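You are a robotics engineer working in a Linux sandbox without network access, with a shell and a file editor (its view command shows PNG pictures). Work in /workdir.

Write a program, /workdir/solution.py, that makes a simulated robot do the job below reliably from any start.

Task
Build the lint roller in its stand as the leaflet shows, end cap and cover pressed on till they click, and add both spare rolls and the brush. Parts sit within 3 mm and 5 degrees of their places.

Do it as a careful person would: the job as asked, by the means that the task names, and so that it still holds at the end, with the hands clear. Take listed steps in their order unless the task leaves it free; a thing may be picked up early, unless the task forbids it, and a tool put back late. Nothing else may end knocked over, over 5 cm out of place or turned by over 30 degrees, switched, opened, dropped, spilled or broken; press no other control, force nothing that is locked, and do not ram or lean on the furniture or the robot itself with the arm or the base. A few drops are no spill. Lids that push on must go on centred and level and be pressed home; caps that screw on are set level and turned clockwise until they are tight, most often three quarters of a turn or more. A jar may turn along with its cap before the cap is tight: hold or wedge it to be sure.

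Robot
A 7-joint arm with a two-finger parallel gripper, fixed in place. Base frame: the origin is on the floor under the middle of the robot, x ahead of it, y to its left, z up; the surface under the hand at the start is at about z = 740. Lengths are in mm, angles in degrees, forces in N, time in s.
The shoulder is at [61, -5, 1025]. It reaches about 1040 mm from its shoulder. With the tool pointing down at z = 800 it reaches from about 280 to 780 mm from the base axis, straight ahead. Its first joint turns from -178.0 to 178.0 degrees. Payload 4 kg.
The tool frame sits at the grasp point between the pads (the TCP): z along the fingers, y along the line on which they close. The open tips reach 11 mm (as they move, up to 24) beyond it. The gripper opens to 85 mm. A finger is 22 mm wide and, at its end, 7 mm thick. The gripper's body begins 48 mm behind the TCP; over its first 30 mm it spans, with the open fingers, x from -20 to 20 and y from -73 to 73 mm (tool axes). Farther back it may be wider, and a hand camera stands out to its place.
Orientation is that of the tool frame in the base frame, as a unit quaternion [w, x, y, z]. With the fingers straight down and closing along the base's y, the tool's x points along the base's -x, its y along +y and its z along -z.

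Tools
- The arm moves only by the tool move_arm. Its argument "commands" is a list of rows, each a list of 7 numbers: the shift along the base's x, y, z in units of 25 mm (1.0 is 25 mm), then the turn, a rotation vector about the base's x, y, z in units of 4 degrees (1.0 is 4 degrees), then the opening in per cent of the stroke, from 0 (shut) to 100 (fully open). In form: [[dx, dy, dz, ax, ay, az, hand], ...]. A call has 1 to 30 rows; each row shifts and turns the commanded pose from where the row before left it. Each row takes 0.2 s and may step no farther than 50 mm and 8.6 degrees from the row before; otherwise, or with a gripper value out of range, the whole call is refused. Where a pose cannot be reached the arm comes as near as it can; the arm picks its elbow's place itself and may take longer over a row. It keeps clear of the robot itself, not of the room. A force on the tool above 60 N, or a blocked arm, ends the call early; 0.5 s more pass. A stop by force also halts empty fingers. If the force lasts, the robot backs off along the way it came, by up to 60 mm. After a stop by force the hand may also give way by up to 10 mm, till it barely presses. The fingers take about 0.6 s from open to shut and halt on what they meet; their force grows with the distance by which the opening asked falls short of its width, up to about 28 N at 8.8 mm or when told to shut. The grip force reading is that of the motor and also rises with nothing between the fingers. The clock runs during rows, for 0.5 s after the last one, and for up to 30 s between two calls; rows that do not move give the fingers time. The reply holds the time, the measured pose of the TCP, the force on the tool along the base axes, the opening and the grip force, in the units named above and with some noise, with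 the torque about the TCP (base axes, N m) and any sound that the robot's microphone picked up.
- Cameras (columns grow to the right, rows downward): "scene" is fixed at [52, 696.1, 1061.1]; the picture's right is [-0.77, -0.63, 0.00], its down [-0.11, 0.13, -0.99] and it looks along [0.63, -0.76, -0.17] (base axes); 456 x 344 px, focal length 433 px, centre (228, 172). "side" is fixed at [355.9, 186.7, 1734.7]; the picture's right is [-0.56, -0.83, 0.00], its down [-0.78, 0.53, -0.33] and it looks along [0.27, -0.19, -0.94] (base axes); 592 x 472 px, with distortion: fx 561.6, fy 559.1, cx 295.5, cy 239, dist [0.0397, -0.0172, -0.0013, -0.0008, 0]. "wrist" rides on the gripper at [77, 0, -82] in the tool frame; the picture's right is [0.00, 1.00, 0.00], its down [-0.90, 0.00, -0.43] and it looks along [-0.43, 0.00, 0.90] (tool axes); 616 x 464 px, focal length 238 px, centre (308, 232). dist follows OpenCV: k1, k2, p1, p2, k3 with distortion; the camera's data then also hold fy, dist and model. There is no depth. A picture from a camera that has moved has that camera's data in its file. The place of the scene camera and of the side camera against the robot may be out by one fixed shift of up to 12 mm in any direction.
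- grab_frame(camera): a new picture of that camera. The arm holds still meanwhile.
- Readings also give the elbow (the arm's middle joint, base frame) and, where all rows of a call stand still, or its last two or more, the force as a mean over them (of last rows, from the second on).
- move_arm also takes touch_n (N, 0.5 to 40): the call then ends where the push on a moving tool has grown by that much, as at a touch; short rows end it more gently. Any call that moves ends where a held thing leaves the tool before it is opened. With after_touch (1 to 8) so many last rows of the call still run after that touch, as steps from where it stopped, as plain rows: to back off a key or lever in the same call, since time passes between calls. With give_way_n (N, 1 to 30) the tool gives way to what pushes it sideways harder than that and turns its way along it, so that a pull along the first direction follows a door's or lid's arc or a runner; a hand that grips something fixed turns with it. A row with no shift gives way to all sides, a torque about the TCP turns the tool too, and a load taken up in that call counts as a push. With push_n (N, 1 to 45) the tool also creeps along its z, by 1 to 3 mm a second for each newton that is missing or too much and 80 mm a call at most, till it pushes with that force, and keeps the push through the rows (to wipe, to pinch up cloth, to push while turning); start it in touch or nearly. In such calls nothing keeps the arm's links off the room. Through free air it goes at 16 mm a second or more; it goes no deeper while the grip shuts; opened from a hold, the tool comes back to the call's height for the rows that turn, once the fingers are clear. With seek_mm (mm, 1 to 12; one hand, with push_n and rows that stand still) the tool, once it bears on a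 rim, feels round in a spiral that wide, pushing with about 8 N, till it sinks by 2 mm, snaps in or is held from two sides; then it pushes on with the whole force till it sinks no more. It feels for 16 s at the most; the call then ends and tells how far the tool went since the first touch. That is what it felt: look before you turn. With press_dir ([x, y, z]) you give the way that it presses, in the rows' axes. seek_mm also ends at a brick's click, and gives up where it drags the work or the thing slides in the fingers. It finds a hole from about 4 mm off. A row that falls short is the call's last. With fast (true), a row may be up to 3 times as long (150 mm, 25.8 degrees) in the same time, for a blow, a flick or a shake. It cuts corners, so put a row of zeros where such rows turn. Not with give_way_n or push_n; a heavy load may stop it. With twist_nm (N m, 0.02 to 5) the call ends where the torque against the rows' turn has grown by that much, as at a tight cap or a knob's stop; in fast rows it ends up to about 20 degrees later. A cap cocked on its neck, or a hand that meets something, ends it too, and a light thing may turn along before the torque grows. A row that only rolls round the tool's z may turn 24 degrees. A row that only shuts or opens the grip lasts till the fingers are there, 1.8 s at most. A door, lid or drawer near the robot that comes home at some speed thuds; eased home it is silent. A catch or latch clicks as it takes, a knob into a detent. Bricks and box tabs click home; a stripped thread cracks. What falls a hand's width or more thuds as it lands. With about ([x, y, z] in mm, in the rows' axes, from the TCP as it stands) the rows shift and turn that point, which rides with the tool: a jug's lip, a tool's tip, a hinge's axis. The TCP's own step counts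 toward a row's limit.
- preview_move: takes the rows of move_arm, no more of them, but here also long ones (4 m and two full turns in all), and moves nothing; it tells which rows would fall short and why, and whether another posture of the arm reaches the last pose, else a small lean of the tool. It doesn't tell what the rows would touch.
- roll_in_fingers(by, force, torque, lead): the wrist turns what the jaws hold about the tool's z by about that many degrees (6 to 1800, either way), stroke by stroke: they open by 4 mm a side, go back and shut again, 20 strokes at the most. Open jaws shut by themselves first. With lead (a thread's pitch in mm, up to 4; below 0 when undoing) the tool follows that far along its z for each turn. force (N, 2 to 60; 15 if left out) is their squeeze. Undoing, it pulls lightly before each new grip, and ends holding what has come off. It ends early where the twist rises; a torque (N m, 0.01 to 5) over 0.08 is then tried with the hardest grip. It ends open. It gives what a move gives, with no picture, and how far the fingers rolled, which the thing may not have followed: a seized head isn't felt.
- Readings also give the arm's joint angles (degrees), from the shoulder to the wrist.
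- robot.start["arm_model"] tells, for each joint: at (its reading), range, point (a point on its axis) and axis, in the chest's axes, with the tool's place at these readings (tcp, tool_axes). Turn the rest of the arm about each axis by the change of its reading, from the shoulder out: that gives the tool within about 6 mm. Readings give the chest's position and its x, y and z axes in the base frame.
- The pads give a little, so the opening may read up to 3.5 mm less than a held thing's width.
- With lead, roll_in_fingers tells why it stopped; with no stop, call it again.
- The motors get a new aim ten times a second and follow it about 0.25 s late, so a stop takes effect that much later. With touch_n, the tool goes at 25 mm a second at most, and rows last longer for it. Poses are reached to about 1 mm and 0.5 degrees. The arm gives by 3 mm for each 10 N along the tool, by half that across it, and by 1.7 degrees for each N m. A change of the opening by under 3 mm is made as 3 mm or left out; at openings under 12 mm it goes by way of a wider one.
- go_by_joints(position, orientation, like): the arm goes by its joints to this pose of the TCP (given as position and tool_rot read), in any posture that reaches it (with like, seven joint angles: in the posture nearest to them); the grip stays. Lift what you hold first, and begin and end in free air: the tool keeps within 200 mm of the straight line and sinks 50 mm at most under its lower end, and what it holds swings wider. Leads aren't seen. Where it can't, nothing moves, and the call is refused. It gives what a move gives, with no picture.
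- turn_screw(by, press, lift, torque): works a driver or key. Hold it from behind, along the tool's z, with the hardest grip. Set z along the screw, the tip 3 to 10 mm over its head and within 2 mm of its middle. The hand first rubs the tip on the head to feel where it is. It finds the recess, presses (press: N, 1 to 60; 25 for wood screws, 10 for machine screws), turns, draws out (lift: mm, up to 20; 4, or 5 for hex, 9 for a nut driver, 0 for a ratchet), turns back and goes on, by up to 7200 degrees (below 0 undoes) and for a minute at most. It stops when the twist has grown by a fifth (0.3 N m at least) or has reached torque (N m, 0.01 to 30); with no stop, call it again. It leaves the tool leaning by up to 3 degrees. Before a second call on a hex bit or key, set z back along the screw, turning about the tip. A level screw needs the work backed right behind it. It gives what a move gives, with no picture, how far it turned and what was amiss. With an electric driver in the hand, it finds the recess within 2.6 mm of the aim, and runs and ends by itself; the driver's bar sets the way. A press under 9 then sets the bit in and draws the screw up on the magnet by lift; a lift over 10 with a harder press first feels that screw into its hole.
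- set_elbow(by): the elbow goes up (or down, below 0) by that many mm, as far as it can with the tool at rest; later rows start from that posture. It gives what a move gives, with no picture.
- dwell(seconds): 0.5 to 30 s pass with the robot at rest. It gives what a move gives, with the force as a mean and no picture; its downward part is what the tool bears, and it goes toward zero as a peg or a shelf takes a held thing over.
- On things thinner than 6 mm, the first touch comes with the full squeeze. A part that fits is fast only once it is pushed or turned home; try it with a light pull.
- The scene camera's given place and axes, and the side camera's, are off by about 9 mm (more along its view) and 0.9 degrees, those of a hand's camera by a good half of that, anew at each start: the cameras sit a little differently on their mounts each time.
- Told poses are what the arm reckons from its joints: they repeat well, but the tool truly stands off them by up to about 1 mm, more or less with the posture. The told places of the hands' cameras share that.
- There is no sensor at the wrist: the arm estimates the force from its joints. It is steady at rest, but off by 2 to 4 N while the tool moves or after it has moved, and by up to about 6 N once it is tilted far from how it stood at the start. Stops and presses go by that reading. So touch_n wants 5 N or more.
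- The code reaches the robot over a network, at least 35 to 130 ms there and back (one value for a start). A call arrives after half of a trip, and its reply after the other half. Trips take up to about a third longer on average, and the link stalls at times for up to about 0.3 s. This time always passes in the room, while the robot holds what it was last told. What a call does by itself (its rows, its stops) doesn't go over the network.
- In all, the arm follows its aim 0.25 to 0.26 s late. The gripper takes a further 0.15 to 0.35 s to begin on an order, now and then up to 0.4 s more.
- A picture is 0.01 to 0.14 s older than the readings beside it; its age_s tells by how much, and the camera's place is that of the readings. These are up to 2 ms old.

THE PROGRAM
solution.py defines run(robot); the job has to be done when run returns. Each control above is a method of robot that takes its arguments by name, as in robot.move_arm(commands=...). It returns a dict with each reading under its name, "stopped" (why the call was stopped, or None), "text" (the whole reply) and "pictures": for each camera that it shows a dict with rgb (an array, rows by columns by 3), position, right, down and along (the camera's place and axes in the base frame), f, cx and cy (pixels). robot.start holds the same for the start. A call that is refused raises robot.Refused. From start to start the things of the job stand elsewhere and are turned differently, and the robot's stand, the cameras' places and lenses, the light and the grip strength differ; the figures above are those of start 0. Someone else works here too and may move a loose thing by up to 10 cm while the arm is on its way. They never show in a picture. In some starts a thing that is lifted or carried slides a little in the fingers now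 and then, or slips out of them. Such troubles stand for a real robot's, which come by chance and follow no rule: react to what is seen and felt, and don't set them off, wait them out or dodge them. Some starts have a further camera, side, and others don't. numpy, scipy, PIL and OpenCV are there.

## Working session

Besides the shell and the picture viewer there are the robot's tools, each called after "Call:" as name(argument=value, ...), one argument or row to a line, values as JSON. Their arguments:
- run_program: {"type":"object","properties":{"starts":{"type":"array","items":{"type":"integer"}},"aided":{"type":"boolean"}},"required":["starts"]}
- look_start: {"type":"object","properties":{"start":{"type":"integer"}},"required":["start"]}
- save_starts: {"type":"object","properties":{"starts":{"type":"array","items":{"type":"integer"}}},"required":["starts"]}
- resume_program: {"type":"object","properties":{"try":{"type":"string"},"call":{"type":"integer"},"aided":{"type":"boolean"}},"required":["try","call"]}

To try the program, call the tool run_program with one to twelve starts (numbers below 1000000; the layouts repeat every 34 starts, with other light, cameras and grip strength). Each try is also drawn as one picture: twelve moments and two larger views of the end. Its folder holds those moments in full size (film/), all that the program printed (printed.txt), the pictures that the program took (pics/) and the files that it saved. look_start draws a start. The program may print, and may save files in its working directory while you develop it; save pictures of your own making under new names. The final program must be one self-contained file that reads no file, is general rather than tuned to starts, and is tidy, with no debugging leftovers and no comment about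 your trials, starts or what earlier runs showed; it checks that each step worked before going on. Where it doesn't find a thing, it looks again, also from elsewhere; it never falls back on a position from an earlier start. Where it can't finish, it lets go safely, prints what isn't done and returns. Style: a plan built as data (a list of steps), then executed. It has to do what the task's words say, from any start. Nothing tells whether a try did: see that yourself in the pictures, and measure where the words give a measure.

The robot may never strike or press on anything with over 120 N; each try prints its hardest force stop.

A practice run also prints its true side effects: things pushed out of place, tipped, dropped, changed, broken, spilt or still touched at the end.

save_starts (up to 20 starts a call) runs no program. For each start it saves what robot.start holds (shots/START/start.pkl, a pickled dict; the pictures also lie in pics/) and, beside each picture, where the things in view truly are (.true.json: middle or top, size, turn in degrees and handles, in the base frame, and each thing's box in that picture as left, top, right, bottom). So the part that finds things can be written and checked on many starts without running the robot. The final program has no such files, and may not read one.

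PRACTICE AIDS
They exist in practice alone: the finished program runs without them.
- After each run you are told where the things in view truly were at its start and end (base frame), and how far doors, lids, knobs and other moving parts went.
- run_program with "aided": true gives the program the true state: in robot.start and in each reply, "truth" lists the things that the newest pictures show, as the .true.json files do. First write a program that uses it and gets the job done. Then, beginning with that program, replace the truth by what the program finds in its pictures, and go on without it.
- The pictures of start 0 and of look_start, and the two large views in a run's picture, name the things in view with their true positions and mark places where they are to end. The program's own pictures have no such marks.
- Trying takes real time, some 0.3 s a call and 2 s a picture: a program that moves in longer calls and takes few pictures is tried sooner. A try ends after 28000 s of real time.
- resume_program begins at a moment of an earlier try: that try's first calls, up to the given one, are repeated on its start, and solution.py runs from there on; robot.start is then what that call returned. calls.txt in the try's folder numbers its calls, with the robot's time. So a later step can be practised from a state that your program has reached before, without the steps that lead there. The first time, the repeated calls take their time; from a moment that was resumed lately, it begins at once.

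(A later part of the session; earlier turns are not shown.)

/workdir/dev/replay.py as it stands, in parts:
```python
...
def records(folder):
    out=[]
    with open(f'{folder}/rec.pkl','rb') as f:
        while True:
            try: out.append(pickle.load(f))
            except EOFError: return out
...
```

```bash
cd /workdir/dev; cat calls.py; cat rep.sh; cat log.py; ls ../runs | tail -30; python3 calls.py ../runs/023_start66 150 215 cover
```

```text
from replay import *
# calls.py folder from to [kind]
recs=[r for r in records('/workdir/runs/'+sys.argv[1]) if 'refused' not in r[2]]
last=None
for n in range(int(sys.argv[2]),int(sys.argv[3])+1):
    name,kw,r=recs[n]
    if name=='grab_frame':
        tr=[t for t in r.get('truth') or [] if len(sys.argv)>4 and sys.argv[4] in t['name']]
        t=min(tr,key=lambda t:np.linalg.norm(np.array(t['centre'])-last)) if tr and last is not None else None
        st=[x for x in r.get('truth') or [] if 'stand' in x['name']]
        print(n,'pic',t and (t['centre'],t['tilt']),st and (st[0]['centre'],st[0].get('turn',st[0].get('yaw')))); continue
    last=np.array(r['position'])
    c=np.array(kw['commands']) if 'commands' in kw else None
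    print(n,name[:4],'' if c is None else '%d %s'%(len(c),(c[:,:3].sum(0)*25).round(1)),{k:v for k,v in kw.items() if k in('touch_n','push_n')} or '',r['position'],'F',r['wrist_force'],'op',r['opening'],r['grip_force'],r.get('heard') or '',(r['stopped'] or '')[:60])
#!/bin/bash
# rep.sh RUN : troubles in the logs of a run
for d in /workdir/runs/$1_start*; do echo "--- ${d##*start}"; grep -h "TROUBLE\|FEEL\|set down\|False" $d/log.txt | grep -v "build_in TROUBLE\|insert TROUBLE\|pick TROUBLE" | cut -c1-130; done
import time as _t
np.set_printoptions(precision=2,suppress=True,linewidth=200)
_L=open('log.txt','w'); _B=[None]
def _log(*a):
    b=_B[0]; print('%3d'%(b.arm.robot.n if b else 0),*a,file=_L,flush=True)
_NAMES={'roller stand':'stand','roller handle':'handle','spool':'spool','sticky roll':'roll','end cap':'cap','roller cover':'cover','clothes brush':'brush'}
def _tr(t):
    tr=[x for x in (_B[0].arm.robot.truth or []) if _NAMES.get(x['name'])==t.kind]
    if not tr: return ''
    x=min(tr,key=lambda x:np.linalg.norm(x['centre']-t.middle)); return 'est-true %s tilt %s/%.1f'%(t.middle-x['centre'],x.get('tilt'),lean_of(t.T))
def _wrap(cls,name,after,before=None):
    f=getattr(cls,name)
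    def g(self,*a,**k):
        s=before(self,*a,**k) if before else None
        try: r=f(self,*a,**k)
        except Trouble as e: _log(name,'TROUBLE',e); raise
        after(self,r,s,*a,**k); return r
    setattr(cls,name,g)
def _m(t,v): return 'm %.2f %.2f %.2f'%tuple(match(t,v,_B[0].bench.things))
def _d(A,B): return '%s %s'%(B[:3,3]-A[:3,3],rotation_between(A,B))
_i=Builder.__init__
def _init(self,robot): _B[0]=self; _i(self,robot)
Builder.__init__=_init
_wrap(Bench,'survey',lambda s,r,_:_log('survey',len(r),'level %.1f'%s.level,len(s.built),' '.join('%s(%.0f,%.0f,%.0f)'%(t.kind[:4],*t.middle[:2],lean_of(t.T)) for t in [s.stand]+s.loose)))
_wrap(Bench,'measure',lambda s,r,T,p,v:_log('  measure',p.kind,_d(T,p.T),_m(p,[v]),_tr(p)),lambda s,p,v:p.T)
_wrap(Bench,'measure_build',lambda s,r,T,v:_log('  build',_d(T[0],s.stand.T),_m(s.stand,v),*(['tip',apply(s.built[0].T,UP*170)-apply(T[1],UP*170),'off',apply(inv(s.stand.T)@s.built[0].T,UP*170)-[-95,0,184],_m(s.built[0],v)] if s.built else [])),lambda s,v:(s.stand.T,s.built and s.built[0].T))
_wrap(Bench,'confirm',lambda s,r,_,st,v:_log('  confirm',st.kind,r,_m(s.built[-1] if r else Thing(st.kind,s.seat(st)),v),_tr(s.built[-1]) if r else ''))
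_wrap(Bench,'check',lambda *a:None)
_oef=open_end_first
def open_end_first(c,v):
    r=_oef(c,v); _log('  open end evidence %.4f'%r); return r
_SN={}
_lk=Bench.look
def _look(self):
    v=_lk(self); b=_B[0]; th=self.things
    _SN[b.arm.robot.n]=dict(things=[(t.kind,t.T.copy()) for t in th],nb=len(self.built),load=b.load and b.load in th and th.index(b.load),in_hand=b.in_hand,lens=copy.deepcopy(self.arm.lens.__dict__),pal=self.palette.__dict__,truth=b.arm.robot.truth,level=self.level,opening=self.arm.opening)
    _pk.dump(_SN,open('snap.pkl','wb')); return v
Bench.look=_look
_wrap(Builder,'measure_load',lambda s,r,H,v:_log('  load',s.load.kind,_d(H[0],s.in_hand),H[1],'->',_m(Thing(s.load.kind,v.tool@np.diag([1,(v.opening+.5)/45.8 if s.load.kind=='roll' else 1,1,1])@s.in_hand),[v]),_tr(s.load)),lambda s,v:(s.in_hand,'' ))
_wrap(Builder,'pick',lambda s,r,_,p,st:_log('picked',p.kind,'cost %.0f'%st.cost,'tilt %.0f'%(180-lean_of(st.tool)),'op',s.arm.opening,s.arm.squeeze,'ask %.1f'%s.arm.width,s.arm.q.round()))
_wrap(Builder,'slide_in',lambda s,r,_,st,tool,ax:_log('slid',st.kind,r,_d(tool,s.arm.T),'F',s.arm.force,s.arm.stopped[:50],'clicks',s.arm.clicks,s.arm.q.round()))
_wrap(Arm,'feel',lambda s,r,T,d:_log('  FEEL',_d(T,s.T),s.stopped),lambda s,d:s.T)
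_wrap(Builder,'press_home',lambda s,r,_,p:_log('pressed',p.kind))
_wrap(Builder,'set_down',lambda s,r,_,p:_log('set down'))
_wrap(Builder,'achieve',lambda s,r,t,n,st:_log('== step',n,r,'%.0fs'%(_t.time()-t)),lambda s,n,st:_t.time())
for _n in ('insert','build_in','let_go'): _wrap(Builder,_n,lambda *a:None)
019_start6
019_start7
019_start8
019_start9
020_start46
020_start47
020_start48
020_start49
020_start50
020_start51
020_start52
020_start53
020_start54
020_start55
020_start56
020_start57
021_start54
022_start52
023_start47
023_start49
023_start51
023_start52
023_start54
023_start55
023_start58
023_start60
023_start62
023_start63
023_start66
023_start67
150 go_b   [621.2, 303.1, 891.2] F [1.2, -1.7, -0.6] op 0.0 28.5  
151 move 1 [0. 0. 0.]  [621.3, 302.4, 891.4] F [-0.3, -1.0, -0.5] op 72.8 0.0  
152 pic ([613.0, 280.0, 767.0], 90) ([776.0, -52.0, 767.0], 106.0)
153 move 4 [ -0.3   0.  -80.2]  [620.6, 303.3, 811.4] F [-0.5, -0.8, 0.4] op 72.8 0.0  
154 pic ([613.0, 280.0, 767.0], 90) ([776.0, -52.0, 767.0], 106.0)
155 move 11 [  0.2  -1.6 -40.2] {'touch_n': 8} [620.3, 301.9, 770.7] F [-0.4, -0.6, 0.7] op 72.8 0.0  
156 move 1 [ 0.5 -0.2  0.5]  [620.9, 301.5, 771.1] F [-0.4, -0.2, 0.1] op 72.8 0.1  
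157 move 1 [-0.1  0.2  0.1]  [621.7, 302.4, 771.3] F [-0.7, -0.1, -0.9] op 72.8 0.0  
158 move 1 [-0.9 -0.7 -0.1]  [620.3, 301.0, 771.0] F [0.1, -0.7, -0.1] op 72.8 0.1  
159 pic ([613.0, 280.0, 767.0], 90) ([776.0, -52.0, 767.0], 106.0)
160 move 1 [0. 0. 0.]  [620.4, 301.1, 771.5] F [0.3, -0.4, -0.1] op 54.4 18.4  
161 move 3 [ 0.  0. 70.]  [620.1, 301.3, 840.2] F [0.1, -1.3, -1.2] op 54.4 18.5  
162 go_b   [620.1, 302.5, 891.0] F [-0.3, -1.8, -1.7] op 54.4 18.9  
163 go_b   [815.4, 164.1, 942.4] F [-2.6, -0.3, -4.3] op 54.4 18.6  
164 go_b   [798.7, -142.1, 1131.5] F [-2.1, 1.7, -4.7] op 54.4 18.5  
165 go_b   [799.1, -142.3, 1021.3] F [-1.3, 1.5, -4.0] op 54.4 18.5  
166 pic ([802.0, -145.0, 999.0], 0) ([776.0, -52.0, 767.0], 106.0)
167 move 1 [ 0.1  0.5 -7.3]  [798.5, -140.4, 1014.0] F [-1.5, 0.6, -3.4] op 54.4 18.0  
168 move 1 [ 0.7 -1.4 -0. ]  [799.4, -143.1, 1013.8] F [-3.0, 2.0, -3.4] op 54.4 18.3  
169 move 1 [-0.2  1.3  0.2]  [799.4, -141.1, 1013.7] F [-2.7, 1.6, -4.4] op 54.4 18.2  
170 move 6 [ -0.    0.  -23.7] {'touch_n': 6} [799.2, -141.3, 990.6] F [-2.5, 1.2, -2.3] op 54.4 18.5  
171 pic ([803.0, -144.0, 968.0], 1) ([776.0, -52.0, 767.0], 106.0)
172 move 22 [ -0.    0.  -85.6] {'touch_n': 8} [799.6, -141.3, 908.9] F [-3.2, 1.1, 1.3] op 54.4 18.3  
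173 move 1 [0. 0. 0.]  [799.5, -141.1, 909.1] F [-2.4, 1.4, -3.7] op 72.4 0.1  
174 move 5 [-81.5  20.9  85.5]  [718.0, -120.0, 990.3] F [-1.2, 1.6, -4.2] op 72.4 0.0  
175 pic ([804.0, -144.0, 886.0], 0) ([776.0, -52.0, 767.0], 106.0)
176 move 1 [0. 0. 0.]  [718.2, -120.4, 989.9] F [-1.1, 1.5, -4.2] op 0.0 28.0  
177 go_b   [717.7, -120.0, 1038.9] F [-1.9, 0.8, -3.5] op 0.0 28.0  
178 go_b   [860.2, -129.3, 975.9] F [-1.5, -0.2, -2.3] op 0.0 27.3  
179 go_b   [799.4, -142.1, 1045.6] F [-0.6, -0.3, -1.2] op 0.0 27.5  
180 go_b   [799.3, -141.5, 996.2] F [-1.6, -0.5, -1.0] op 0.0 27.6  
181 move 1 [  0.2  -0.4 -20.5]  [800.3, -142.2, 975.7] F [-0.8, 0.0, -1.3] op 0.0 27.9  
182 move 1 [-0.8  0.3 -0. ]  [799.4, -141.4, 975.5] F [-0.7, -0.2, -0.9] op 0.0 27.4  
183 move 1 [ 0.1 -0.5  0.2]  [798.8, -142.4, 975.9] F [-0.7, -0.4, -1.6] op 0.0 27.2  
184 move 11 [  0.   0. -20.] {'touch_n': 6} [799.7, -142.2, 966.3] F [-1.0, 0.1, -0.6] op 0.0 27.8  stopped in row 10: the force on the tool changed by as much 
185 move 1 [-0.2  0.3 -2.5]  [799.0, -142.2, 966.4] F [-0.1, 0.5, 2.1] op 0.0 28.8  
186 move 1 [ 0.5  0.3 -2.5]  [799.8, -142.1, 966.0] F [-0.8, 1.1, 4.6] op 0.0 29.0  
187 move 1 [-0.3  0.2 -2.5]  [800.2, -141.6, 965.9] F [-0.9, 1.1, 7.2] op 0.0 29.0  
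188 move 1 [-0.7 -0.3 -2.5]  [800.2, -141.9, 965.9] F [-1.1, 0.8, 9.5] op 0.0 29.1  
189 move 1 [-0.7 -0.  -2.5]  [799.6, -141.7, 965.8] F [-0.5, -0.2, 10.5] op 0.0 28.5  
190 move 1 [-0.1 -0.2 -2.5]  [799.1, -142.3, 965.9] F [-1.8, 0.7, 13.6] op 0.0 29.0  
191 move 1 [ 0.4  0.4 -2.5]  [800.6, -142.1, 965.8] F [-2.2, 0.1, 14.9] op 0.0 29.1  
192 move 1 [-1.1  0.2 -2.5]  [799.1, -142.0, 964.6] F [-0.5, 0.5, 16.1] op 0.0 28.9  
193 move 1 [ 0.4  0.1 -2.5]  [800.2, -142.0, 964.7] F [-1.5, -0.7, 18.5] op 0.0 28.5  
194 move 1 [-0.7  0.1 -2.5]  [800.3, -142.3, 964.7] F [-1.5, -0.7, 21.3] op 0.0 29.0  
195 move 1 [-0.8  0.4 -2.5]  [799.8, -141.7, 964.7] F [-1.8, -0.6, 23.7] op 0.0 28.7  
196 move 1 [-0.3 -0.2 -2.5]  [799.9, -141.8, 964.6] F [-1.9, -0.1, 25.8] op 0.0 29.0  
197 move 1 [-0.4 -0.1 -2.5]  [800.1, -142.5, 964.6] F [-2.0, -0.2, 27.2] op 0.0 28.6  
198 move 1 [-0.6  0.6 -2.5]  [799.8, -141.7, 964.6] F [-1.2, 0.0, 30.3] op 0.0 29.2  
199 move 1 [-0.3 -0.2 -2.5]  [800.1, -142.3, 965.1] F [-1.3, 1.4, 1.7] op 0.0 29.2  stopped in row 1: the arm was blocked; the commanded pose is
200 move 8 [ 4.2 -1.5 37.5]  [804.6, -143.5, 1001.1] F [-0.7, 1.0, -1.5] op 0.0 27.2  
201 move 5 [-26.6   6.5 116.8]  [777.9, -137.4, 1117.9] F [-0.4, -0.1, -1.8] op 0.0 27.7  
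202 move 1 [0. 0. 0.]  [778.1, -137.1, 1118.1] F [-1.8, 0.0, -1.0] op 18.0 0.1  
203 move 5 [-26.5   6.5 116.9]  [755.3, -131.4, 1212.4] F [-1.1, 0.6, -0.7] op 18.0 0.1  
204 move 1 [0. 0. 0.]  [755.2, -131.4, 1212.6] F [-1.1, 0.6, -0.6] op 18.0 0.0  
205 move 1 [0. 0. 0.]  [755.2, -131.4, 1212.6] F [-1.0, 0.5, -0.7] op 84.8 0.1  
206 go_b   [680.9, -92.0, 1180.1] F [-1.0, -1.1, -0.9] op 84.8 0.0  
207 go_b   [492.1, -30.8, 1060.7] F [-0.3, -0.8, -0.7] op 84.8 0.0  
208 pic ([804.0, -144.0, 885.0], 0) ([776.0, -52.0, 767.0], 106.0)
209 go_b   [462.6, -164.5, 1060.3] F [-0.5, 0.7, -1.6] op 84.8 0.1  
210 pic ([804.0, -144.0, 885.0], 0) ([776.0, -52.0, 767.0], 106.0)
211 go_b   [394.6, -281.1, 1060.5] F [-0.3, 0.9, -0.4] op 84.8 0.1  
212 pic ([804.0, -144.0, 885.0], 0) ([776.0, -52.0, 767.0], 106.0)
213 go_b   [479.0, 105.1, 1059.8] F [-0.8, -0.3, -1.9] op 84.8 0.0  
214 pic ([804.0, -144.0, 885.0], 0) ([776.0, -52.0, 767.0], 106.0)
215 go_b   [424.4, 229.7, 1060.2] F [-1.0, -2.3, -2.5] op 84.8 0.1  
```

```bash
cd /workdir/dev; cat replay.py | head -40; python3 - <<'E'
from replay import *
recs=[r for r in records('/workdir/runs/023_start66') if 'refused' not in r[2]]
for n in (191,192,193,199): print(n,recs[n][2]['text'][:700],'\n')
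for n in (175,208):
    print([t for t in recs[n][2]['truth'] if t['name'] in('roller cover','end cap','roller handle','sticky roll','spool')])
E
ls ../runs/023_start66; tail -30 ../runs/023_start66/printed.txt
```

```text
from lib import *
import glob
def records(folder):
    out=[]
    with open(f'{folder}/rec.pkl','rb') as f:
        while True:
            try: out.append(pickle.load(f))
            except EOFError: return out
class End(Exception): pass
class Replay:
    class Refused(Exception): pass
    def __init__(s,folder,strict=True):
        s.recs=records(folder if '/' in folder else '/workdir/runs/'+folder); s.start=s.recs[0][2]; s.i=0; s.truth=s.start.get('truth'); s.seen={}; s.n=0
    def __getattr__(s,name):
        def call(**kw):
            s.i+=1; s.n+=1
            if s.i>=len(s.recs): raise End('end')
            n,k,r=s.recs[s.i]
            if n!=name: raise End(f'diverged at {s.i}: {n} vs {name}')
            if 'refused' in r: raise s.Refused(r['refused'])
            r=dict(r); s.truth=r.get('truth',s.truth)
            for t in r.get('truth') or []: s.seen[(t['name'],tuple(np.round(np.array(t['centre'])/20)))]=t
            if r.get('pictures'): r['pictures']={k:{**p,'rgb':cv2.imdecode(p['rgb'],1)} for k,p in r['pictures'].items()}
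            return r
        return call
def topmap(b,z=1.6):
    h=b.clutter.filled.sum(0)*8; im=cv2.applyColorMap(np.clip(h,0,255).astype(np.uint8),cv2.COLORMAP_TURBO)[...,::-1].copy()
    im=cv2.resize(im,None,fx=z,fy=z,interpolation=cv2.INTER_NEAREST)
    for t in b.things:
        for u in ((t.skin(5)-b.clutter.origin)/Space.STEP+.5)*z:
            if 0<=u[1]<im.shape[0] and 0<=u[0]<im.shape[1]: im[int(u[1]),int(u[0])]=255
    return im.transpose(1,0,2)[::-1,::-1]
ALL=['handle','spool','roll','cap','cover','roll','roll','brush']
191 clock: 267.7
position: [800.6, -142.1, 965.8]
tool_rot: [0.025, 0.969, -0.123, 0.214]
wrist_force: [-2.2, 0.1, 14.9]
moment: [-0.05, -0.28, -0.19]
opening: 0.0
grip_force: 29.1
joint angles: [-8.9, 48.5, 3.5, 52.1, -1.4, 54.7, -3.2]
elbow: [370.9, -54.2, 1304.0]
joints allow a turn about the tool's z of: [190.0, -200.0]
chest position: [-0.4, 0.1, 1024.8]
chest axes: [[1.0, 0.0, 0.0005], [0.0, 1.0, -0.0001], [-0.0005, 0.0001, 1.0]] 

192 clock: 268.5
position: [799.1, -142.0, 964.6]
tool_rot: [0.026, 0.968, -0.123, 0.216]
wrist_force: [-0.5, 0.5, 16.1]
moment: [-0.16, -0.09, -0.21]
opening: 0.0
grip_force: 28.9
joint angles: [-8.9, 48.1, 3.5, 53.0, -1.4, 53.8, -3.2]
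elbow: [369.0, -54.1, 1305.0]
joints allow a turn about the tool's z of: [190.0, -200.0]
chest position: [-0.4, 0.1, 1024.8]
chest axes: [[1.0, 0.0, 0.0005], [0.0, 1.0, -0.0001], [-0.0005, 0.0001, 1.0]] 

193 clock: 269.2
position: [800.2, -142.0, 964.7]
tool_rot: [0.026, 0.968, -0.123, 0.217]
wrist_force: [-1.5, -0.7, 18.5]
moment: [0.04, -0.2, -0.18]
opening: 0.0
grip_force: 28.5
joint angles: [-8.9, 48.2, 3.5, 53.0, -1.4, 53.6, -3.2]
elbow: [369.0, -54.1, 1305.0]
joints allow a turn about the tool's z of: [190.0, -200.0]
chest position: [-0.5, 0.1, 1024.8]
chest axes: [[1.0, 0.0, 0.0005], [0.0, 1.0, -0.0001], [-0.0005, 0.0001, 1.0]] 

199 clock: 274.3
position: [800.1, -142.3, 965.1]
tool_rot: [0.027, 0.966, -0.123, 0.227]
wrist_force: [-1.3, 1.4, 1.7]
moment: [-0.26, -0.2, -0.16]
opening: 0.0
grip_force: 29.2
joint angles: [-8.9, 47.3, 3.5, 55.2, -1.4, 51.2, -3.2]
elbow: [364.9, -52.9, 1310.1]
joints allow a turn about the tool's z of: [190.0, -200.0]
chest position: [-0.1, -0.2, 1024.7]
chest axes: [[1.0, 0.0, 0.0001], [0.0, 1.0, 0.0], [-0.0001, 0.0, 1.0]]
stops so far: 1
stopped in row 1: the arm was blocked; the commanded pose is now the measured one 

[{'name': 'roller handle', 'centre': [802.0, -143.0, 839.0], 'size': [56.0, 56.0, 170.0], 'yaw': -89.0, 'tilt': 0, 'foot_top_z': [754.0, 924.0]}, {'name': 'spool', 'centre': [802.0, -144.0, 873.0], 'size': [30.0, 30.0, 82.0], 'yaw': -64.0, 'tilt': 0, 'foot_top_z': [832.0, 914.0]}, {'name': 'sticky roll', 'centre': [803.0, -144.0, 872.0], 'size': [46.0, 46.0, 80.0], 'yaw': 15.0, 'tilt': 0, 'foot_top_z': [832.0, 912.0]}, {'name': 'sticky roll', 'centre': [649.0, -69.0, 780.0], 'size': [46.0, 46.0, 80.0], 'yaw': 9.0, 'tilt': 0, 'foot_top_z': [740.0, 820.0]}, {'name': 'sticky roll', 'centre': [694.0, -241.0, 780.0], 'size':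 [46.0, 46.0, 80.0], 'yaw': -102.0, 'tilt': 0, 'foot_top_z': [740.0, 820.0]}, {'name': 'end cap', 'centre': [802.0, -143.0, 923.0], 'size': [38.0, 38.0, 16.0], 'yaw': 14.0, 'tilt': 0, 'foot_top_z': [915.0, 931.0]}, {'name': 'roller cover', 'centre': [804.0, -144.0, 886.0], 'size': [55.0, 55.0, 106.0], 'yaw': 165.0, 'tilt': 0, 'foot_top_z': [833.0, 939.0]}]
[{'name': 'roller handle', 'centre': [802.0, -143.0, 839.0], 'size': [56.0, 56.0, 170.0], 'yaw': -89.0, 'tilt': 0, 'foot_top_z': [754.0, 924.0]}, {'name': 'spool', 'centre': [802.0, -143.0, 873.0], 'size': [30.0, 30.0, 82.0], 'yaw': -64.0, 'tilt': 0, 'foot_top_z': [832.0, 914.0]}, {'name': 'sticky roll', 'centre': [803.0, -144.0, 872.0], 'size': [46.0, 46.0, 80.0], 'yaw': 16.0, 'tilt': 0, 'foot_top_z': [832.0, 912.0]}, {'name': 'sticky roll', 'centre': [649.0, -69.0, 780.0], 'size': [46.0, 46.0, 80.0], 'yaw': 9.0, 'tilt': 0, 'foot_top_z': [740.0, 820.0]}, {'name': 'sticky roll', 'centre': [694.0, -241.0, 780.0], 'size': [46.0, 46.0, 80.0], 'yaw': -102.0, 'tilt': 0, 'foot_top_z': [740.0, 820.0]}, {'name': 'end cap', 'centre': [802.0, -143.0, 923.0], 'size': [38.0, 38.0, 16.0], 'yaw': 14.0, 'tilt': 0, 'foot_top_z': [915.0, 931.0]}, {'name': 'roller cover', 'centre': [804.0, -144.0, 885.0], 'size': [55.0, 55.0, 106.0], 'yaw': 165.0, 'tilt': 0, 'foot_top_z': [832.0, 938.0]}]
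calls.txt
film
film.png
log.txt
pics
printed.txt
rec.pkl
snap.pkl
solution.py
cover pressed over the roll: the cover did not click
cover pressed over the roll: the cover did not click
cover pressed over the roll: the cover did not click
cover pressed over the roll: the cover did not click
cover pressed over the roll: the cover did not click
cover pressed over the roll: the cover did not click
cover pressed over the roll: the cover did not click
Not done: cover pressed over the roll; spare roll onto the first peg; spare roll onto the second peg; brush head down into the slot
```

```bash
cd /workdir/dev; python3 - <<'E'
from replay import *
import glob
for f in sorted(glob.glob('/workdir/runs/023_*')+glob.glob('/workdir/runs/020_*')+glob.glob('/workdir/runs/019_*')):
    try: recs=[r for r in records(f) if 'refused' not in r[2]]
    except Exception as e: print(f,e); continue
    out=[]
    for n,(name,kw,r) in enumerate(recs):
        if r.get('heard') and 'snap' in str(r['heard']):
            prev=[x for x in recs[:n] if 'position' in x[2]][-1][2]
            out.append('%d F%.0f->%.0f dz%.1f op%.0f'%(n,prev['wrist_force'][2],r['wrist_force'][2],r['position'][2]-prev['position'][2],r['opening']))
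    # last truth with cover, cap
    tr={}
    for name,kw,r in recs:
        for t in r.get('truth') or []:
            if t['name'] in('roller cover','end cap','roller handle'): tr[t['name']]=t
    print(f[-11:],out,[(t['centre'],t['tilt']) for t in tr.values()])
E
```

```text
/019_start0 ['138 F16->19 dz-0.9 op0', '178 F16->17 dz-0.8 op0'] [([671.0, 44.0, 839.0], 0), ([671.0, 44.0, 923.0], 0), ([671.0, 44.0, 885.0], 0)]
/019_start1 ['144 F21->23 dz-0.9 op0', '187 F10->13 dz-1.0 op0'] [([581.0, 67.0, 839.0], 0), ([581.0, 67.0, 923.0], 0), ([581.0, 67.0, 885.0], 0)]
019_start10 ['174 F17->19 dz-0.4 op0', '217 F12->15 dz-0.8 op0'] [([692.0, -8.0, 839.0], 0), ([692.0, -8.0, 923.0], 0), ([692.0, -8.0, 885.0], 0)]
019_start11 ['141 F20->21 dz-1.5 op0', '188 F22->24 dz-1.0 op0'] [([676.0, 102.0, 839.0], 0), ([676.0, 102.0, 923.0], 0), ([676.0, 102.0, 885.0], 0)]
/019_start2 ['172 F21->22 dz-1.0 op0', '266 F11->13 dz-1.1 op0'] [([641.0, 82.0, 839.0], 0), ([641.0, 82.0, 923.0], 0), ([641.0, 82.0, 885.0], 0)]
/019_start3 ['142 F17->19 dz-0.8 op0', '240 F15->16 dz-1.1 op0'] [([723.0, -117.0, 839.0], 0), ([723.0, -117.0, 923.0], 0), ([723.0, -117.0, 885.0], 0)]
/019_start4 ['138 F10->13 dz-0.9 op0', '182 F14->15 dz-0.9 op0'] [([650.0, 35.0, 839.0], 0), ([650.0, 35.0, 923.0], 0), ([650.0, 35.0, 885.0], 0)]
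/019_start5 ['168 F21->23 dz-0.9 op0', '215 F21->23 dz-1.0 op0'] [([760.0, 59.0, 839.0], 0), ([760.0, 59.0, 923.0], 0), ([760.0, 59.0, 885.0], 0)]
/019_start6 ['140 F18->20 dz-1.3 op0', '246 F20->22 dz-0.9 op0'] [([723.0, -63.0, 839.0], 0), ([723.0, -63.0, 923.0], 0), ([723.0, -63.0, 885.0], 0)]
/019_start7 ['138 F12->15 dz-0.5 op0', '182 F15->18 dz-1.0 op0'] [([650.0, 135.0, 839.0], 0), ([650.0, 135.0, 923.0], 0), ([650.0, 135.0, 885.0], 0)]
/019_start8 ['141 F18->20 dz-1.0 op0', '231 F15->17 dz-0.9 op0'] [([391.0, 436.0, 839.0], 0), ([391.0, 436.0, 923.0], 0), ([391.0, 436.0, 885.0], 0)]
/019_start9 ['143 F16->18 dz-0.5 op0', '187 F14->15 dz-1.2 op0'] [([650.0, 135.0, 839.0], 0), ([650.0, 135.0, 923.0], 0), ([650.0, 135.0, 885.0], 0)]
020_start46 ['142 F17->19 dz-0.7 op0', '184 F10->13 dz-1.1 op0'] [([627.0, -62.0, 839.0], 0), ([626.0, -62.0, 923.0], 0), ([626.0, -62.0, 885.0], 0)]
020_start47 ['139 F16->16 dz-1.0 op0', '184 F14->15 dz-0.8 op0'] [([757.0, -33.0, 839.0], 0), ([757.0, -33.0, 923.0], 0), ([757.0, -33.0, 885.0], 0)]
020_start48 ['136 F18->21 dz-0.7 op0', '179 F15->17 dz-0.9 op0'] [([714.0, 341.0, 839.0], 0), ([714.0, 341.0, 923.0], 0), ([714.0, 341.0, 885.0], 0)]
020_start49 ['141 F16->20 dz-1.2 op0', '205 F21->22 dz-0.8 op0'] [([638.0, -89.0, 839.0], 0), ([638.0, -89.0, 923.0], 0), ([638.0, -89.0, 885.0], 0)]
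020_start50 ['138 F15->18 dz-1.0 op0', '183 F15->18 dz-0.8 op0'] [([600.0, 235.0, 839.0], 0), ([600.0, 235.0, 923.0], 0), ([600.0, 235.0, 885.0], 0)]
020_start51 ['156 F9->12 dz-1.1 op0', '202 F18->21 dz-0.7 op0'] [([622.0, -14.0, 839.0], 0), ([622.0, -14.0, 923.0], 0), ([622.0, -14.0, 885.0], 0)]
020_start52 ['140 F21->22 dz-1.1 op0'] [([560.0, 435.0, 839.0], 0), ([560.0, 435.0, 923.0], 0), ([392.0, 870.0, 767.0], 90)]
020_start53 ['141 F10->13 dz-0.9 op0', '187 F17->21 dz-0.4 op0'] [([618.0, 38.0, 839.0], 0), ([618.0, 38.0, 923.0], 0), ([618.0, 38.0, 885.0], 0)]
020_start54 ['173 F11->14 dz-0.4 op0', '217 F15->19 dz-0.8 op0'] [([615.0, 37.0, 839.0], 0), ([615.0, 37.0, 923.0], 0), ([615.0, 37.0, 885.0], 0)]
020_start55 ['139 F17->19 dz-1.0 op0', '184 F10->13 dz-0.8 op0'] [([594.0, 22.0, 839.0], 0), ([594.0, 22.0, 923.0], 0), ([594.0, 22.0, 885.0], 0)]
020_start56 ['137 F14->16 dz-0.9 op0', '184 F23->24 dz-0.7 op0'] [([700.0, 135.0, 839.0], 0), ([700.0, 135.0, 923.0], 0), ([700.0, 135.0, 885.0], 0)]
020_start57 ['140 F12->14 dz-0.9 op0', '217 F15->17 dz-1.0 op0'] [([716.0, -48.0, 839.0], 0), ([716.0, -48.0, 923.0], 0), ([716.0, -48.0, 885.0], 0)]
023_start47 ['142 F15->16 dz-0.8 op0', '187 F15->16 dz-1.0 op0'] [([757.0, -33.0, 839.0], 0), ([757.0, -33.0, 923.0], 0), ([757.0, -33.0, 885.0], 0)]
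023_start49 ['265 F16->19 dz-0.7 op0', '331 F20->20 dz-1.1 op0'] [([637.0, -89.0, 839.0], 0), ([637.0, -89.0, 923.0], 0), ([637.0, -89.0, 885.0], 0)]
023_start51 ['143 F13->16 dz-1.1 op0', '188 F20->22 dz-0.6 op0'] [([621.0, -14.0, 839.0], 0), ([621.0, -14.0, 923.0], 0), ([621.0, -14.0, 885.0], 0)]
023_start52 ['182 F20->21 dz-1.1 op0', '336 F21->23 dz-0.9 op0'] [([560.0, 435.0, 839.0], 0), ([560.0, 435.0, 923.0], 0), ([560.0, 435.0, 885.0], 0)]
023_start54 ['170 F9->13 dz-1.1 op0', '213 F17->19 dz-1.0 op0'] [([615.0, 37.0, 839.0], 0), ([615.0, 37.0, 923.0], 0), ([615.0, 37.0, 885.0], 0)]
023_start55 ['147 F18->21 dz-0.9 op0', '192 F15->17 dz-0.8 op0'] [([593.0, 22.0, 839.0], 0), ([593.0, 22.0, 923.0], 0), ([593.0, 22.0, 885.0], 0)]
023_start58 ['147 F14->18 dz-0.9 op0', '211 F18->21 dz-1.1 op0'] [([626.0, -27.0, 839.0], 0), ([626.0, -27.0, 923.0], 0), ([626.0, -27.0, 885.0], 0)]
023_start60 ['138 F19->19 dz-1.2 op0', '178 F12->13 dz-0.9 op0'] [([712.0, 20.0, 839.0], 0), ([712.0, 20.0, 923.0], 0), ([712.0, 20.0, 885.0], 0)]
023_start62 ['138 F17->18 dz-0.8 op0', '235 F12->14 dz-0.8 op0'] [([735.0, 49.0, 839.0], 0), ([735.0, 49.0, 923.0], 0), ([735.0, 49.0, 885.0], 0)]
023_start63 ['139 F16->18 dz-1.1 op0', '181 F13->16 dz-1.0 op0'] [([673.0, 101.0, 839.0], 0), ([673.0, 101.0, 923.0], 0), ([673.0, 101.0, 885.0], 0)]
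023_start66 ['145 F18->18 dz-0.9 op0'] [([802.0, -143.0, 839.0], 0), ([802.0, -143.0, 923.0], 0), ([804.0, -144.0, 885.0], 0)]
023_start67 ['152 F12->14 dz-0.7 op0', '194 F24->25 dz-1.0 op0'] [([698.0, -9.0, 839.0], 0), ([698.0, -9.0, 923.0], 0), ([698.0, -9.0, 885.0], 0)]
```

```bash
cd /workdir/dev; python3 - <<'E'
from replay import *
import glob
for f in sorted(glob.glob('/workdir/runs/023_*')+glob.glob('/workdir/runs/020_*')+glob.glob('/workdir/runs/019_*')):
    recs=[r for r in records(f) if 'refused' not in r[2]]
    seq=[]
    for n,(name,kw,r) in enumerate(recs):
        tr={t['name']:t for t in r.get('truth') or []}
        if 'roller cover' in tr and 'roller handle' in tr:
            c,h=tr['roller cover'],tr['roller handle']
            if c['centre'][2] in (886,887) and np.linalg.norm(np.subtract(c['centre'],h['centre'])[:2])<8:
                seq.append((n,np.subtract(c['centre'],h['centre'])[:2].tolist(),h['tilt'],np.subtract(tr['end cap']['centre'],h['centre'])[:2].tolist() if 'end cap' in tr else None))
    L=[l for l in open(f+'/log.txt') if 'slid cover' in l]
    print(f[-11:],seq[:1],L[-1].strip()[4:140] if L else '')
E
grep -n "cover" ../runs/023_start66/log.txt | head -20; sed -n '/picked cover/,/confirm cover/p' ../runs/023_start66/log.txt | cut -c1-200
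```

```text
/019_start0 [(160, [1.0, 0.0], 0, [0.0, 0.0])] slid cover True [ 0.44 -0.32  1.2 ] [-0.01 -0.1   0.24] F [-0.8  2.4 11. ]  clicks 1 [-42.  73. -55.  61. -10.  70. 102.]
/019_start1 [(171, [0.0, 0.0], 0, [0.0, 1.0])] slid cover True [-0.6   0.29  1.12] [-0.06  0.   -0.04] F [-1.6 -3.1  3. ]  clicks 1 [-58.  74. -41. 120.  85. -50.  10.]
019_start10 [(201, [0.0, 0.0], 0, [0.0, -1.0])] slid cover True [ 0.78 -0.53  0.33] [ 0.1  -0.36 -0.38] F [-4.7  0.2  6.4]  clicks 1 [-12.  39. -11. 124.   3. -44.   6.]
019_start11 [(168, [0.0, 0.0], 0, [0.0, 0.0])] slid cover True [0.09 0.82 1.44] [-0.15  0.17 -0.21] F [ 2.4 -2.5  9.3]  clicks 1 [  74.   95.   79.   82.    8.   45. -106.]
/019_start2 [(253, [0.0, 0.0], 0, [0.0, 0.0])] slid cover True [ 0.01 -0.16  0.62] [ 0.28 -0.29 -0.24] F [-2.5 -1.6  5.6]  clicks 1 [38. 58.  9. 70. 51. 80. 53.]
/019_start3 [(221, [1.0, 0.0], 1, [1.0, 0.0])] slid cover True [ 0.68 -0.03  2.  ] [ 0.07 -0.15  0.45] F [-4.8  4.2  4.9]  clicks 1 [ 14.  61.   5. 108. -52. -77.   6.]
/019_start4 [(165, [0.0, 0.0], 0, [0.0, 0.0])] slid cover True [0.59 1.15 0.53] [ 0.04 -0.14  0.03] F [-0.3  4.1  4. ]  clicks 1 [ 33.  49.   5. 120. -63. -66.   9.]
/019_start5 [(194, [1.0, 0.0], 0, [1.0, 0.0])] slid cover True [0.49 0.02 0.55] [0.15 0.12 0.08] F [-1.5 -1.9  1.6]  clicks 1 [-44.  74. -64.  73.  -2.  36.  83.]
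/019_start6 [(226, [0.0, 0.0], 0, [1.0, 0.0])] slid cover True [-0.35 -0.58  1.33] [ 0.41 -0.18  0.36] F [-0.6 -0.7  1.5]  clicks 1 [ 10.  49.   4. 118. -32. -60.   5.]
/019_start7 [(164, [0.0, 0.0], 1, [1.0, 0.0])] slid cover True [ 1.38 -0.25  1.42] [ 0.22 -0.01 -0.06] F [-2.6 -1.8  6.9]  clicks 1 [-16.  60.  -4. 117.  59. -84.  -1.]
/019_start8 [(215, [1.0, 0.0], 0, [1.0, -1.0])] slid cover True [ 0.58 -0.32 -0.25] [ 0.21 -0.12 -0.24] F [-1.8 -1.6  4.8]  clicks 1 [89. 63. 12. 76. 57. 87. 42.]
/019_start9 [(169, [1.0, 1.0], 0, [0.0, -1.0])] slid cover True [ 1.28 -0.39  0.27] [-0.13  0.    0.14] F [ 0.7 -3.6  5.3]  clicks 1 [-41.  93. -70.  61. -13.  71. 109.]
020_start46 [(168, [-1.0, -1.0], 1, [0.0, -1.0])] slid cover True [ 0.27 -0.88  0.8 ] [-0.42 -0.2  -0.07] F [ 4.2 -2.3  5.2]  clicks 1 [-56.  71. -56.  69. -10.  69. 105.]
020_start47 [(166, [0.0, 0.0], 0, [0.0, 0.0])] slid cover True [-0.13 -0.65  1.31] [-0.19 -0.22 -0.22] F [-2.9 -5.9  5.1]  clicks 1 [-35.  69. -16.  57. -60.  75. -58.]
020_start48 [(160, [1.0, 0.0], 0, [1.0, 0.0])] slid cover True [ 0.62 -0.22  0.56] [ 0.18  0.2  -0.15] F [ 0.9 -0.6  2.7]  clicks 1 [-17.  75. -62.  63.  -5.  42.  85.]
020_start49 [(186, [0.0, 0.0], 0, [0.0, 0.0])] slid cover True [-0.11  0.43 -0.81] [ 0.16  0.22 -0.06] F [-0.5  2.1  7. ]  clicks 1 [ 58.  68.  74. 103. -15.  23. -65.]
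020_start50 [(166, [1.0, 0.0], 0, [1.0, 0.0])] slid cover True [ 0.47 -0.77  0.99] [ 0.07 -0.11 -0.31] F [-1.5  1.1  4.2]  clicks 1 [  1.  38.  -8. 125.  45. -44. -11.]
020_start51 [(184, [1.0, 0.0], 0, [0.0, 0.0])] slid cover True [ 0.72 -0.15  2.31] [ 0.   -0.14  0.08] F [1.  1.  0.7] stopped in row 23: the force on the tool changed b clicks 1 [ 24
020_start52 [] 
020_start53 [(169, [0.0, 1.0], 0, [0.0, 1.0])] slid cover True [-0.32 -0.22  0.87] [-0.16 -0.3   0.02] F [ 1.2 -1.9  9.2]  clicks 1 [ 39.  62.   3. 114. -77. -86.   4.]
020_start54 [(201, [0.0, 3.0], 1, [0.0, 2.0])] slid cover True [1.74 0.2  0.79] [-0.02 -0.11 -0.2 ] F [-0.8  4.2  6.2]  clicks 1 [36. 54.  8. 78. 52. 79. 48.]
020_start55 [(168, [1.0, 0.0], 1, [1.0, 0.0])] slid cover True [ 1.22 -0.43  0.57] [ 0.07 -0.14 -0.03] F [-0.5 -0.3  3.8]  clicks 1 [ 40.  61.   4. 118. -79. -85.   0.]
020_start56 [(164, [0.0, 0.0], 1, [1.0, 0.0])] slid cover True [1.27 0.09 0.76] [-0.02 -0.09 -0.22] F [-0.9  0.   3.5]  clicks 1 [  3.  40.  -9. 119.   3. -39.   6.]
020_start57 [(200, [0.0, -1.0], 0, [1.0, -1.0])] slid cover True [ 0.45 -0.34  0.2 ] [0.06 0.48 0.02] F [-1.3 -0.9  4.2]  clicks 1 [-12.  39.  -3. 117.  16. -37.  -5.]
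023_start47 [(169, [0.0, 0.0], 1, [0.0, 0.0])] slid cover True [ 0.97 -0.42  0.85] [ 0.24 -0.16 -0.05] F [-2.  -4.   3.6]  clicks 1 [-30.  64. -11.  56. -54.  72. -66.]
023_start49 [(312, [0.0, 1.0], 0, [1.0, 1.0])] slid cover True [-0.16 -1.15  0.25] [ 0.1  -0.08  0.34] F [-1.4 -0.2  1.7]  clicks 1 [ 60.  71.  76. 105. -16.  21. -67.]
023_start51 [(171, [1.0, 0.0], 0, [1.0, 0.0])] slid cover True [ 1.04 -0.07  2.05] [-0.52  0.05  0.06] F [ 1.   0.4 -0.4] stopped in row 22: the force on the tool changed b clicks 1 [
023_start52 [(315, [1.0, 1.0], 1, [1.0, 1.0])] slid cover True [0.5  0.61 1.46] [ 0.15 -0.24 -0.03] F [ 1.5 -2.3 -0.5]  clicks 1 [ 62.  61.   3. 112. -46. -82.   3.]
023_start54 [(197, [1.0, -2.0], 0, [0.0, 0.0])] slid cover True [ 0.93 -1.49  1.09] [-0.1  -0.21 -0.16] F [-0.1  5.2  6.3]  clicks 1 [36. 54.  8. 78. 52. 78. 48.]
023_start55 [(175, [0.0, 1.0], 1, [1.0, -1.0])] slid cover True [ 1.44 -0.82  0.76] [-0.34 -0.1  -0.03] F [-0.4  0.4  4. ]  clicks 1 [ 39.  61.   4. 118. -78. -86.   1.]
023_start58 [(192, [-2.0, 0.0], 1, [-2.0, 0.0])] slid cover True [-0.2   0.01  1.95] [-0.23 -0.05  0.09] F [ 2.5 -1.1  6.9]  clicks 1 [-39.  61.  -4. 109.  82. -83.  -9.]
023_start60 [(162, [1.0, 0.0], 0, [1.0, 0.0])] slid cover True [0.89 0.05 0.54] [-0.14  0.03  0.39] F [-3.3 -2.5  6.2]  clicks 1 [-33.  68. -16.  62. -60.  79. -54.]
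023_start62 [(216, [-1.0, 1.0], 1, [0.0, 1.0])] slid cover True [ 0.2 -0.6  0.8] [ 0.31 -0.01  0.04] F [1.8 1.4 8.2]  clicks 1 [ 20.  62.   1. 114. -34. -85.   2.]
023_start63 [(164, [0.0, 0.0], 0, [0.0, 0.0])] slid cover True [-0.07  0.3   2.16] [ 0.25 -0.04  0.18] F [2.9 0.5 6.8]  clicks 1 [40. 56.  9. 75. 57. 71. 54.]
023_start66 [(172, [1.0, -1.0], 0, [0.0, 0.0])] slid cover True [0.37 0.48 1.92] [ 0.12 -0.06  0.03] F [-3.2  1.1  1.3]  clicks 1 [ -8.  62.   0. 104.  -6. -76.   1.]
023_start67 [(176, [0.0, 0.0], 0, [0.0, 0.0])] slid cover True [0.32 0.24 1.08] [ 0.02 -0.01 -0.24] F [-0.8  1.7  1.9]  clicks 1 [ -1.  38.   0. 123.  -0. -43.   0.]
58:152   measure cover [0.52 0.67 0.  ] [-0.    0.    0.13] m 1.00 0.96 0.83 est-true [0.41 0.69 0.94] tilt 90/90.0
59:154   measure cover [-0.2   0.01  0.  ] [-0.   0.  -0.2] m 1.00 0.93 0.76 est-true [0.38 0.64 0.94] tilt 90/90.0
60:159   measure cover [ 0.13 -0.11  0.  ] [ 0.  -0.   0.1] m 0.77 0.92 0.72 est-true [0.42 0.56 0.94] tilt 90/90.0
61:161 picked cover cost 10 tilt 2 op 54.4 18.5 ask 51.0 [ 25.  57. -10.  54.  10.  72.  37.]
62:166   load cover [-0.01  0.01 -1.77] [-0.   -1.22  0.  ]  -> m 0.65 0.44 0.72 est-true [-1.2   2.38  0.65] tilt 0/1.2
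64:171   load cover [0. 0. 0.] [0. 0. 0.]  -> m 0.63 0.36 0.63 est-true [-1.62  2.25  0.72] tilt 1/0.1
66:172 slid cover True [0.37 0.48 1.92] [ 0.12 -0.06  0.03] F [-3.2  1.1  1.3]  clicks 1 [ -8.  62.   0. 104.  -6. -76.   1.]
68:175   confirm cover True m 0.64 0.12 0.42 est-true [-1.99  1.5  -0.48] tilt 0/0.0
70:201 press_home TROUBLE the cover did not click
73:250 press_home TROUBLE the cover did not click
76:301 press_home TROUBLE the cover did not click
79:351 press_home TROUBLE the cover did not click
82:402 press_home TROUBLE the cover did not click
85:453 press_home TROUBLE the cover did not click
88:503 press_home TROUBLE the cover did not click
161 picked cover cost 10 tilt 2 op 54.4 18.5 ask 51.0 [ 25.  57. -10.  54.  10.  72.  37.]
166   load cover [-0.01  0.01 -1.77] [-0.   -1.22  0.  ]  -> m 0.65 0.44 0.72 est-true [-1.2   2.38  0.65] tilt 0/1.2
166   build [0. 0. 0.] [0. 0. 0.] m 0.00 0.00 0.00 tip [0. 0. 0.] off [-0.14  0.06 -0.13] m 0.00 0.00 0.00
171   load cover [0. 0. 0.] [0. 0. 0.]  -> m 0.63 0.36 0.63 est-true [-1.62  2.25  0.72] tilt 1/0.1
171   build [0. 0. 0.] [0. 0. 0.] m 0.00 0.00 0.00 tip [0. 0. 0.] off [-0.14  0.06 -0.13] m 0.00 0.00 0.00
172 slid cover True [0.37 0.48 1.92] [ 0.12 -0.06  0.03] F [-3.2  1.1  1.3]  clicks 1 [ -8.  62.   0. 104.  -6. -76.   1.]
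175   build [0. 0. 0.] [0. 0. 0.] m 0.00 0.00 0.00 tip [0. 0. 0.] off [-0.14  0.06 -0.13] m 0.04 0.14 0.63
175   confirm cover True m 0.64 0.12 0.42 est-true [-1.99  1.5  -0.48] tilt 0/0.0
```

```bash
cd /workdir/dev; cat world.py; cat rec.py; cat build.py; cat ed.py; sed -n 170,212p ../runs/023_start66/calls.txt | cut -c1-150; ls ../runs/022_start52; tail -30 ../runs/022_start52/solution.py
```

```text
from replay import *
def replay_until(folder,n):
    """Replays with the current source up to call n (or to the first Trouble after it); gives the builder."""
    R=Replay(folder); B=Builder(R)
    def note(self,reply,f=Arm.note):
        f(self,reply)
        if R.n>=n: raise End('there')
    Arm.note,old=note,Arm.note
    try:
        for k,s in enumerate(PLAN):
            if not B.achieve(k,s): break
    except End as e: print(e,R.n)
    Arm.note=old
    return B
def save(B,f):
    b=B.bench; pickle.dump((b.level,[(t.kind,t.T) for t in b.things],len(b.built),b.clutter.__dict__,B.arm.robot.start,B.arm.q),open(f,'wb'))
def load_world(f):
    level,th,nb,cl,start,q=pickle.load(open(f,'rb'))
    arm=Arm(types.SimpleNamespace(start=start)); arm.q=q; arm.T=arm.chain.forward(q[None])[0][0]; b=Bench(arm); b.level=level; th=[Thing(*t) for t in th]; b.stand=th[0]; b.built=th[1:1+nb]; b.loose=th[1+nb:]
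    b.clutter=Clutter.__new__(Clutter); b.clutter.__dict__=cl
    return arm,b,Planner(arm,b)
if __name__=='__main__': save(replay_until(sys.argv[1],int(sys.argv[2])),sys.argv[3])
import pickle as _pk, time as _time
class _Rec:
    """dev only: logs every call and reply"""
    def __init__(s, robot):
        s._r=robot; s.Refused=robot.Refused; s.start=robot.start; s._f=open('rec.pkl','wb'); s._put('start',{},robot.start); s.n=0; s.truth=robot.start.get('truth')
    def _put(s,name,kw,r):
        r=dict(r)
        if name=='start': r.pop('pictures')
        elif r.get('pictures'): r['pictures']={k:{**p,'rgb':cv2.imencode('.png',np.asarray(p['rgb']))[1]} for k,p in r['pictures'].items()}
        _pk.dump((name,kw,r),s._f); s._f.flush()
    def __getattr__(s,name):
        def call(**kw):
            try: r=getattr(s._r,name)(**kw)
            except s.Refused as e: s._put(name,kw,dict(refused=str(e))); raise
            s.n+=1; s._put(name,kw,r); s.truth=r.get('truth',s.truth)
            return r
        return call
_run=run
def run(robot): _run(_Rec(robot))
import glob,sys
def source(upto='z'):
    return ''.join(open(f).read() for f in sorted(glob.glob('/workdir/src/*.py')) if f.split('/')[-1][0]<=upto)
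if __name__=='__main__':
    s=source()
    for f in sys.argv[1:]: s+='\n\n'+open(f).read()
    open('/workdir/solution.py','w').write(s); compile(s,'solution.py','exec')
A,B,C,D,Eb,F,G=['/workdir/src/'+x for x in ('a_geometry.py','b_pictures.py','c_arm.py','d_seeing.py','e_bench.py','f_planning.py','g_job.py')]
def sub(f,a,b):
    s=open(f).read(); assert s.count(a)==1,(f,a,s.count(a)); open(f,'w').write(s.replace(a,b))
def span(f,a,b,new):
    s=open(f).read(); assert s.count(a)==1,(f,a,s.count(a)); i=s.index(a); j=s.index(b,i+1) if b else len(s); open(f,'w').write(s[:i]+new+s[j:])
170 234.3 s move_arm
171 234.4 s grab_frame
172 239.5 s move_arm
173 241.1 s move_arm
174 242.8 s move_arm
175 242.8 s grab_frame
176 244.6 s move_arm
177 246.6 s go_by_joints
178 251.0 s go_by_joints
179 256.1 s go_by_joints
180 257.3 s go_by_joints
181 258.2 s move_arm
182 259.0 s move_arm
183 259.7 s move_arm
184 262.4 s move_arm
185 263.1 s move_arm
186 263.9 s move_arm
187 264.6 s move_arm
188 265.4 s move_arm
189 266.2 s move_arm
190 266.9 s move_arm
191 267.7 s move_arm
192 268.5 s move_arm
193 269.2 s move_arm
194 270.0 s move_arm
195 270.8 s move_arm
196 271.5 s move_arm
197 272.3 s move_arm
198 273.1 s move_arm
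199 274.3 s move_arm
200 276.6 s move_arm
201 278.1 s move_arm
202 279.3 s move_arm
203 281.2 s move_arm
204 282.0 s move_arm
205 283.6 s move_arm
206 286.7 s go_by_joints
207 289.9 s go_by_joints
208 290.0 s grab_frame
209 291.6 s go_by_joints
210 291.6 s grab_frame
211 293.8 s go_by_joints
212 293.8 s grab_frame
calls.txt
film
film.png
ims.pkl
pics
printed.txt
solution.py
import numpy as np, cv2, pickle
def run(robot):
    ims=[]
    for k in range(8):
        r=robot.move_arm(commands=[[0,0,0.4,0,0,0,60]])
        g=robot.grab_frame(camera='wrist'); ims.append(g['pictures']['wrist']['rgb'])
        print(r['position'],r['opening'],r['grip_force'],r['stopped'],[(t['centre'],t['tilt'],t['yaw']) for t in g['truth'] if 'cover' in t['name']])
    pickle.dump(ims,open('ims.pkl','wb'))
```

```bash
cd /workdir; cat > solution.py <<'E'
import numpy as np
def run(robot):
    st={'p':np.array(robot.start['position']),'w':0}
    def go(by,w=None,n=None,tag='',**k):
        if w is not None: st['w']=w
        by=np.array(by,float); n=n or int(np.linalg.norm(by)/20)+1
        r=robot.move_arm(commands=[[*map(float,by/25/n),0,0,0,st['w']/0.85]]*n,**k); st['p']=np.array(r['position'])
        print(tag,r['position'],r['wrist_force'],r['opening'],r.get('heard') or '',(r['stopped'] or '')[:30]); return r
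    def to(p,**k): return go(np.array(p)-st['p'],**k)
    def tr():
        g=robot.grab_frame(camera='wrist'); print('   ',[(t['name'][-5:],t['centre'],t['tilt']) for t in g['truth'] if t['name'] in('roller cover','roller handle','end cap')])
    go([0,0,30]); go([0,0,0],w=80); to([802,-142.3,975]); to([802,-142.3,918],n=8); to([802,-142.3,918]); tr()
    go([0,0,0],w=51,tag='grip'); tr()
    for k in range(3): go([0,0,3],tag='up')
    tr()
    go([-1.5,0.5,0],tag='side'); tr()
    go([0,0,-12],n=4,touch_n=8,tag='down'); tr()
    go([0,0,0],w=80); tr()
    go([0,0,70]); go([0,0,0],w=0); to([799.5,-142,975]); go([0,0,-20],n=10,touch_n=6)
    for k in range(12):
        r=go([0,0,-2.5])
        if r.get('heard') or r['stopped']: break
    go([0,0,60]); tr()
E
```

```text
(no output)
```

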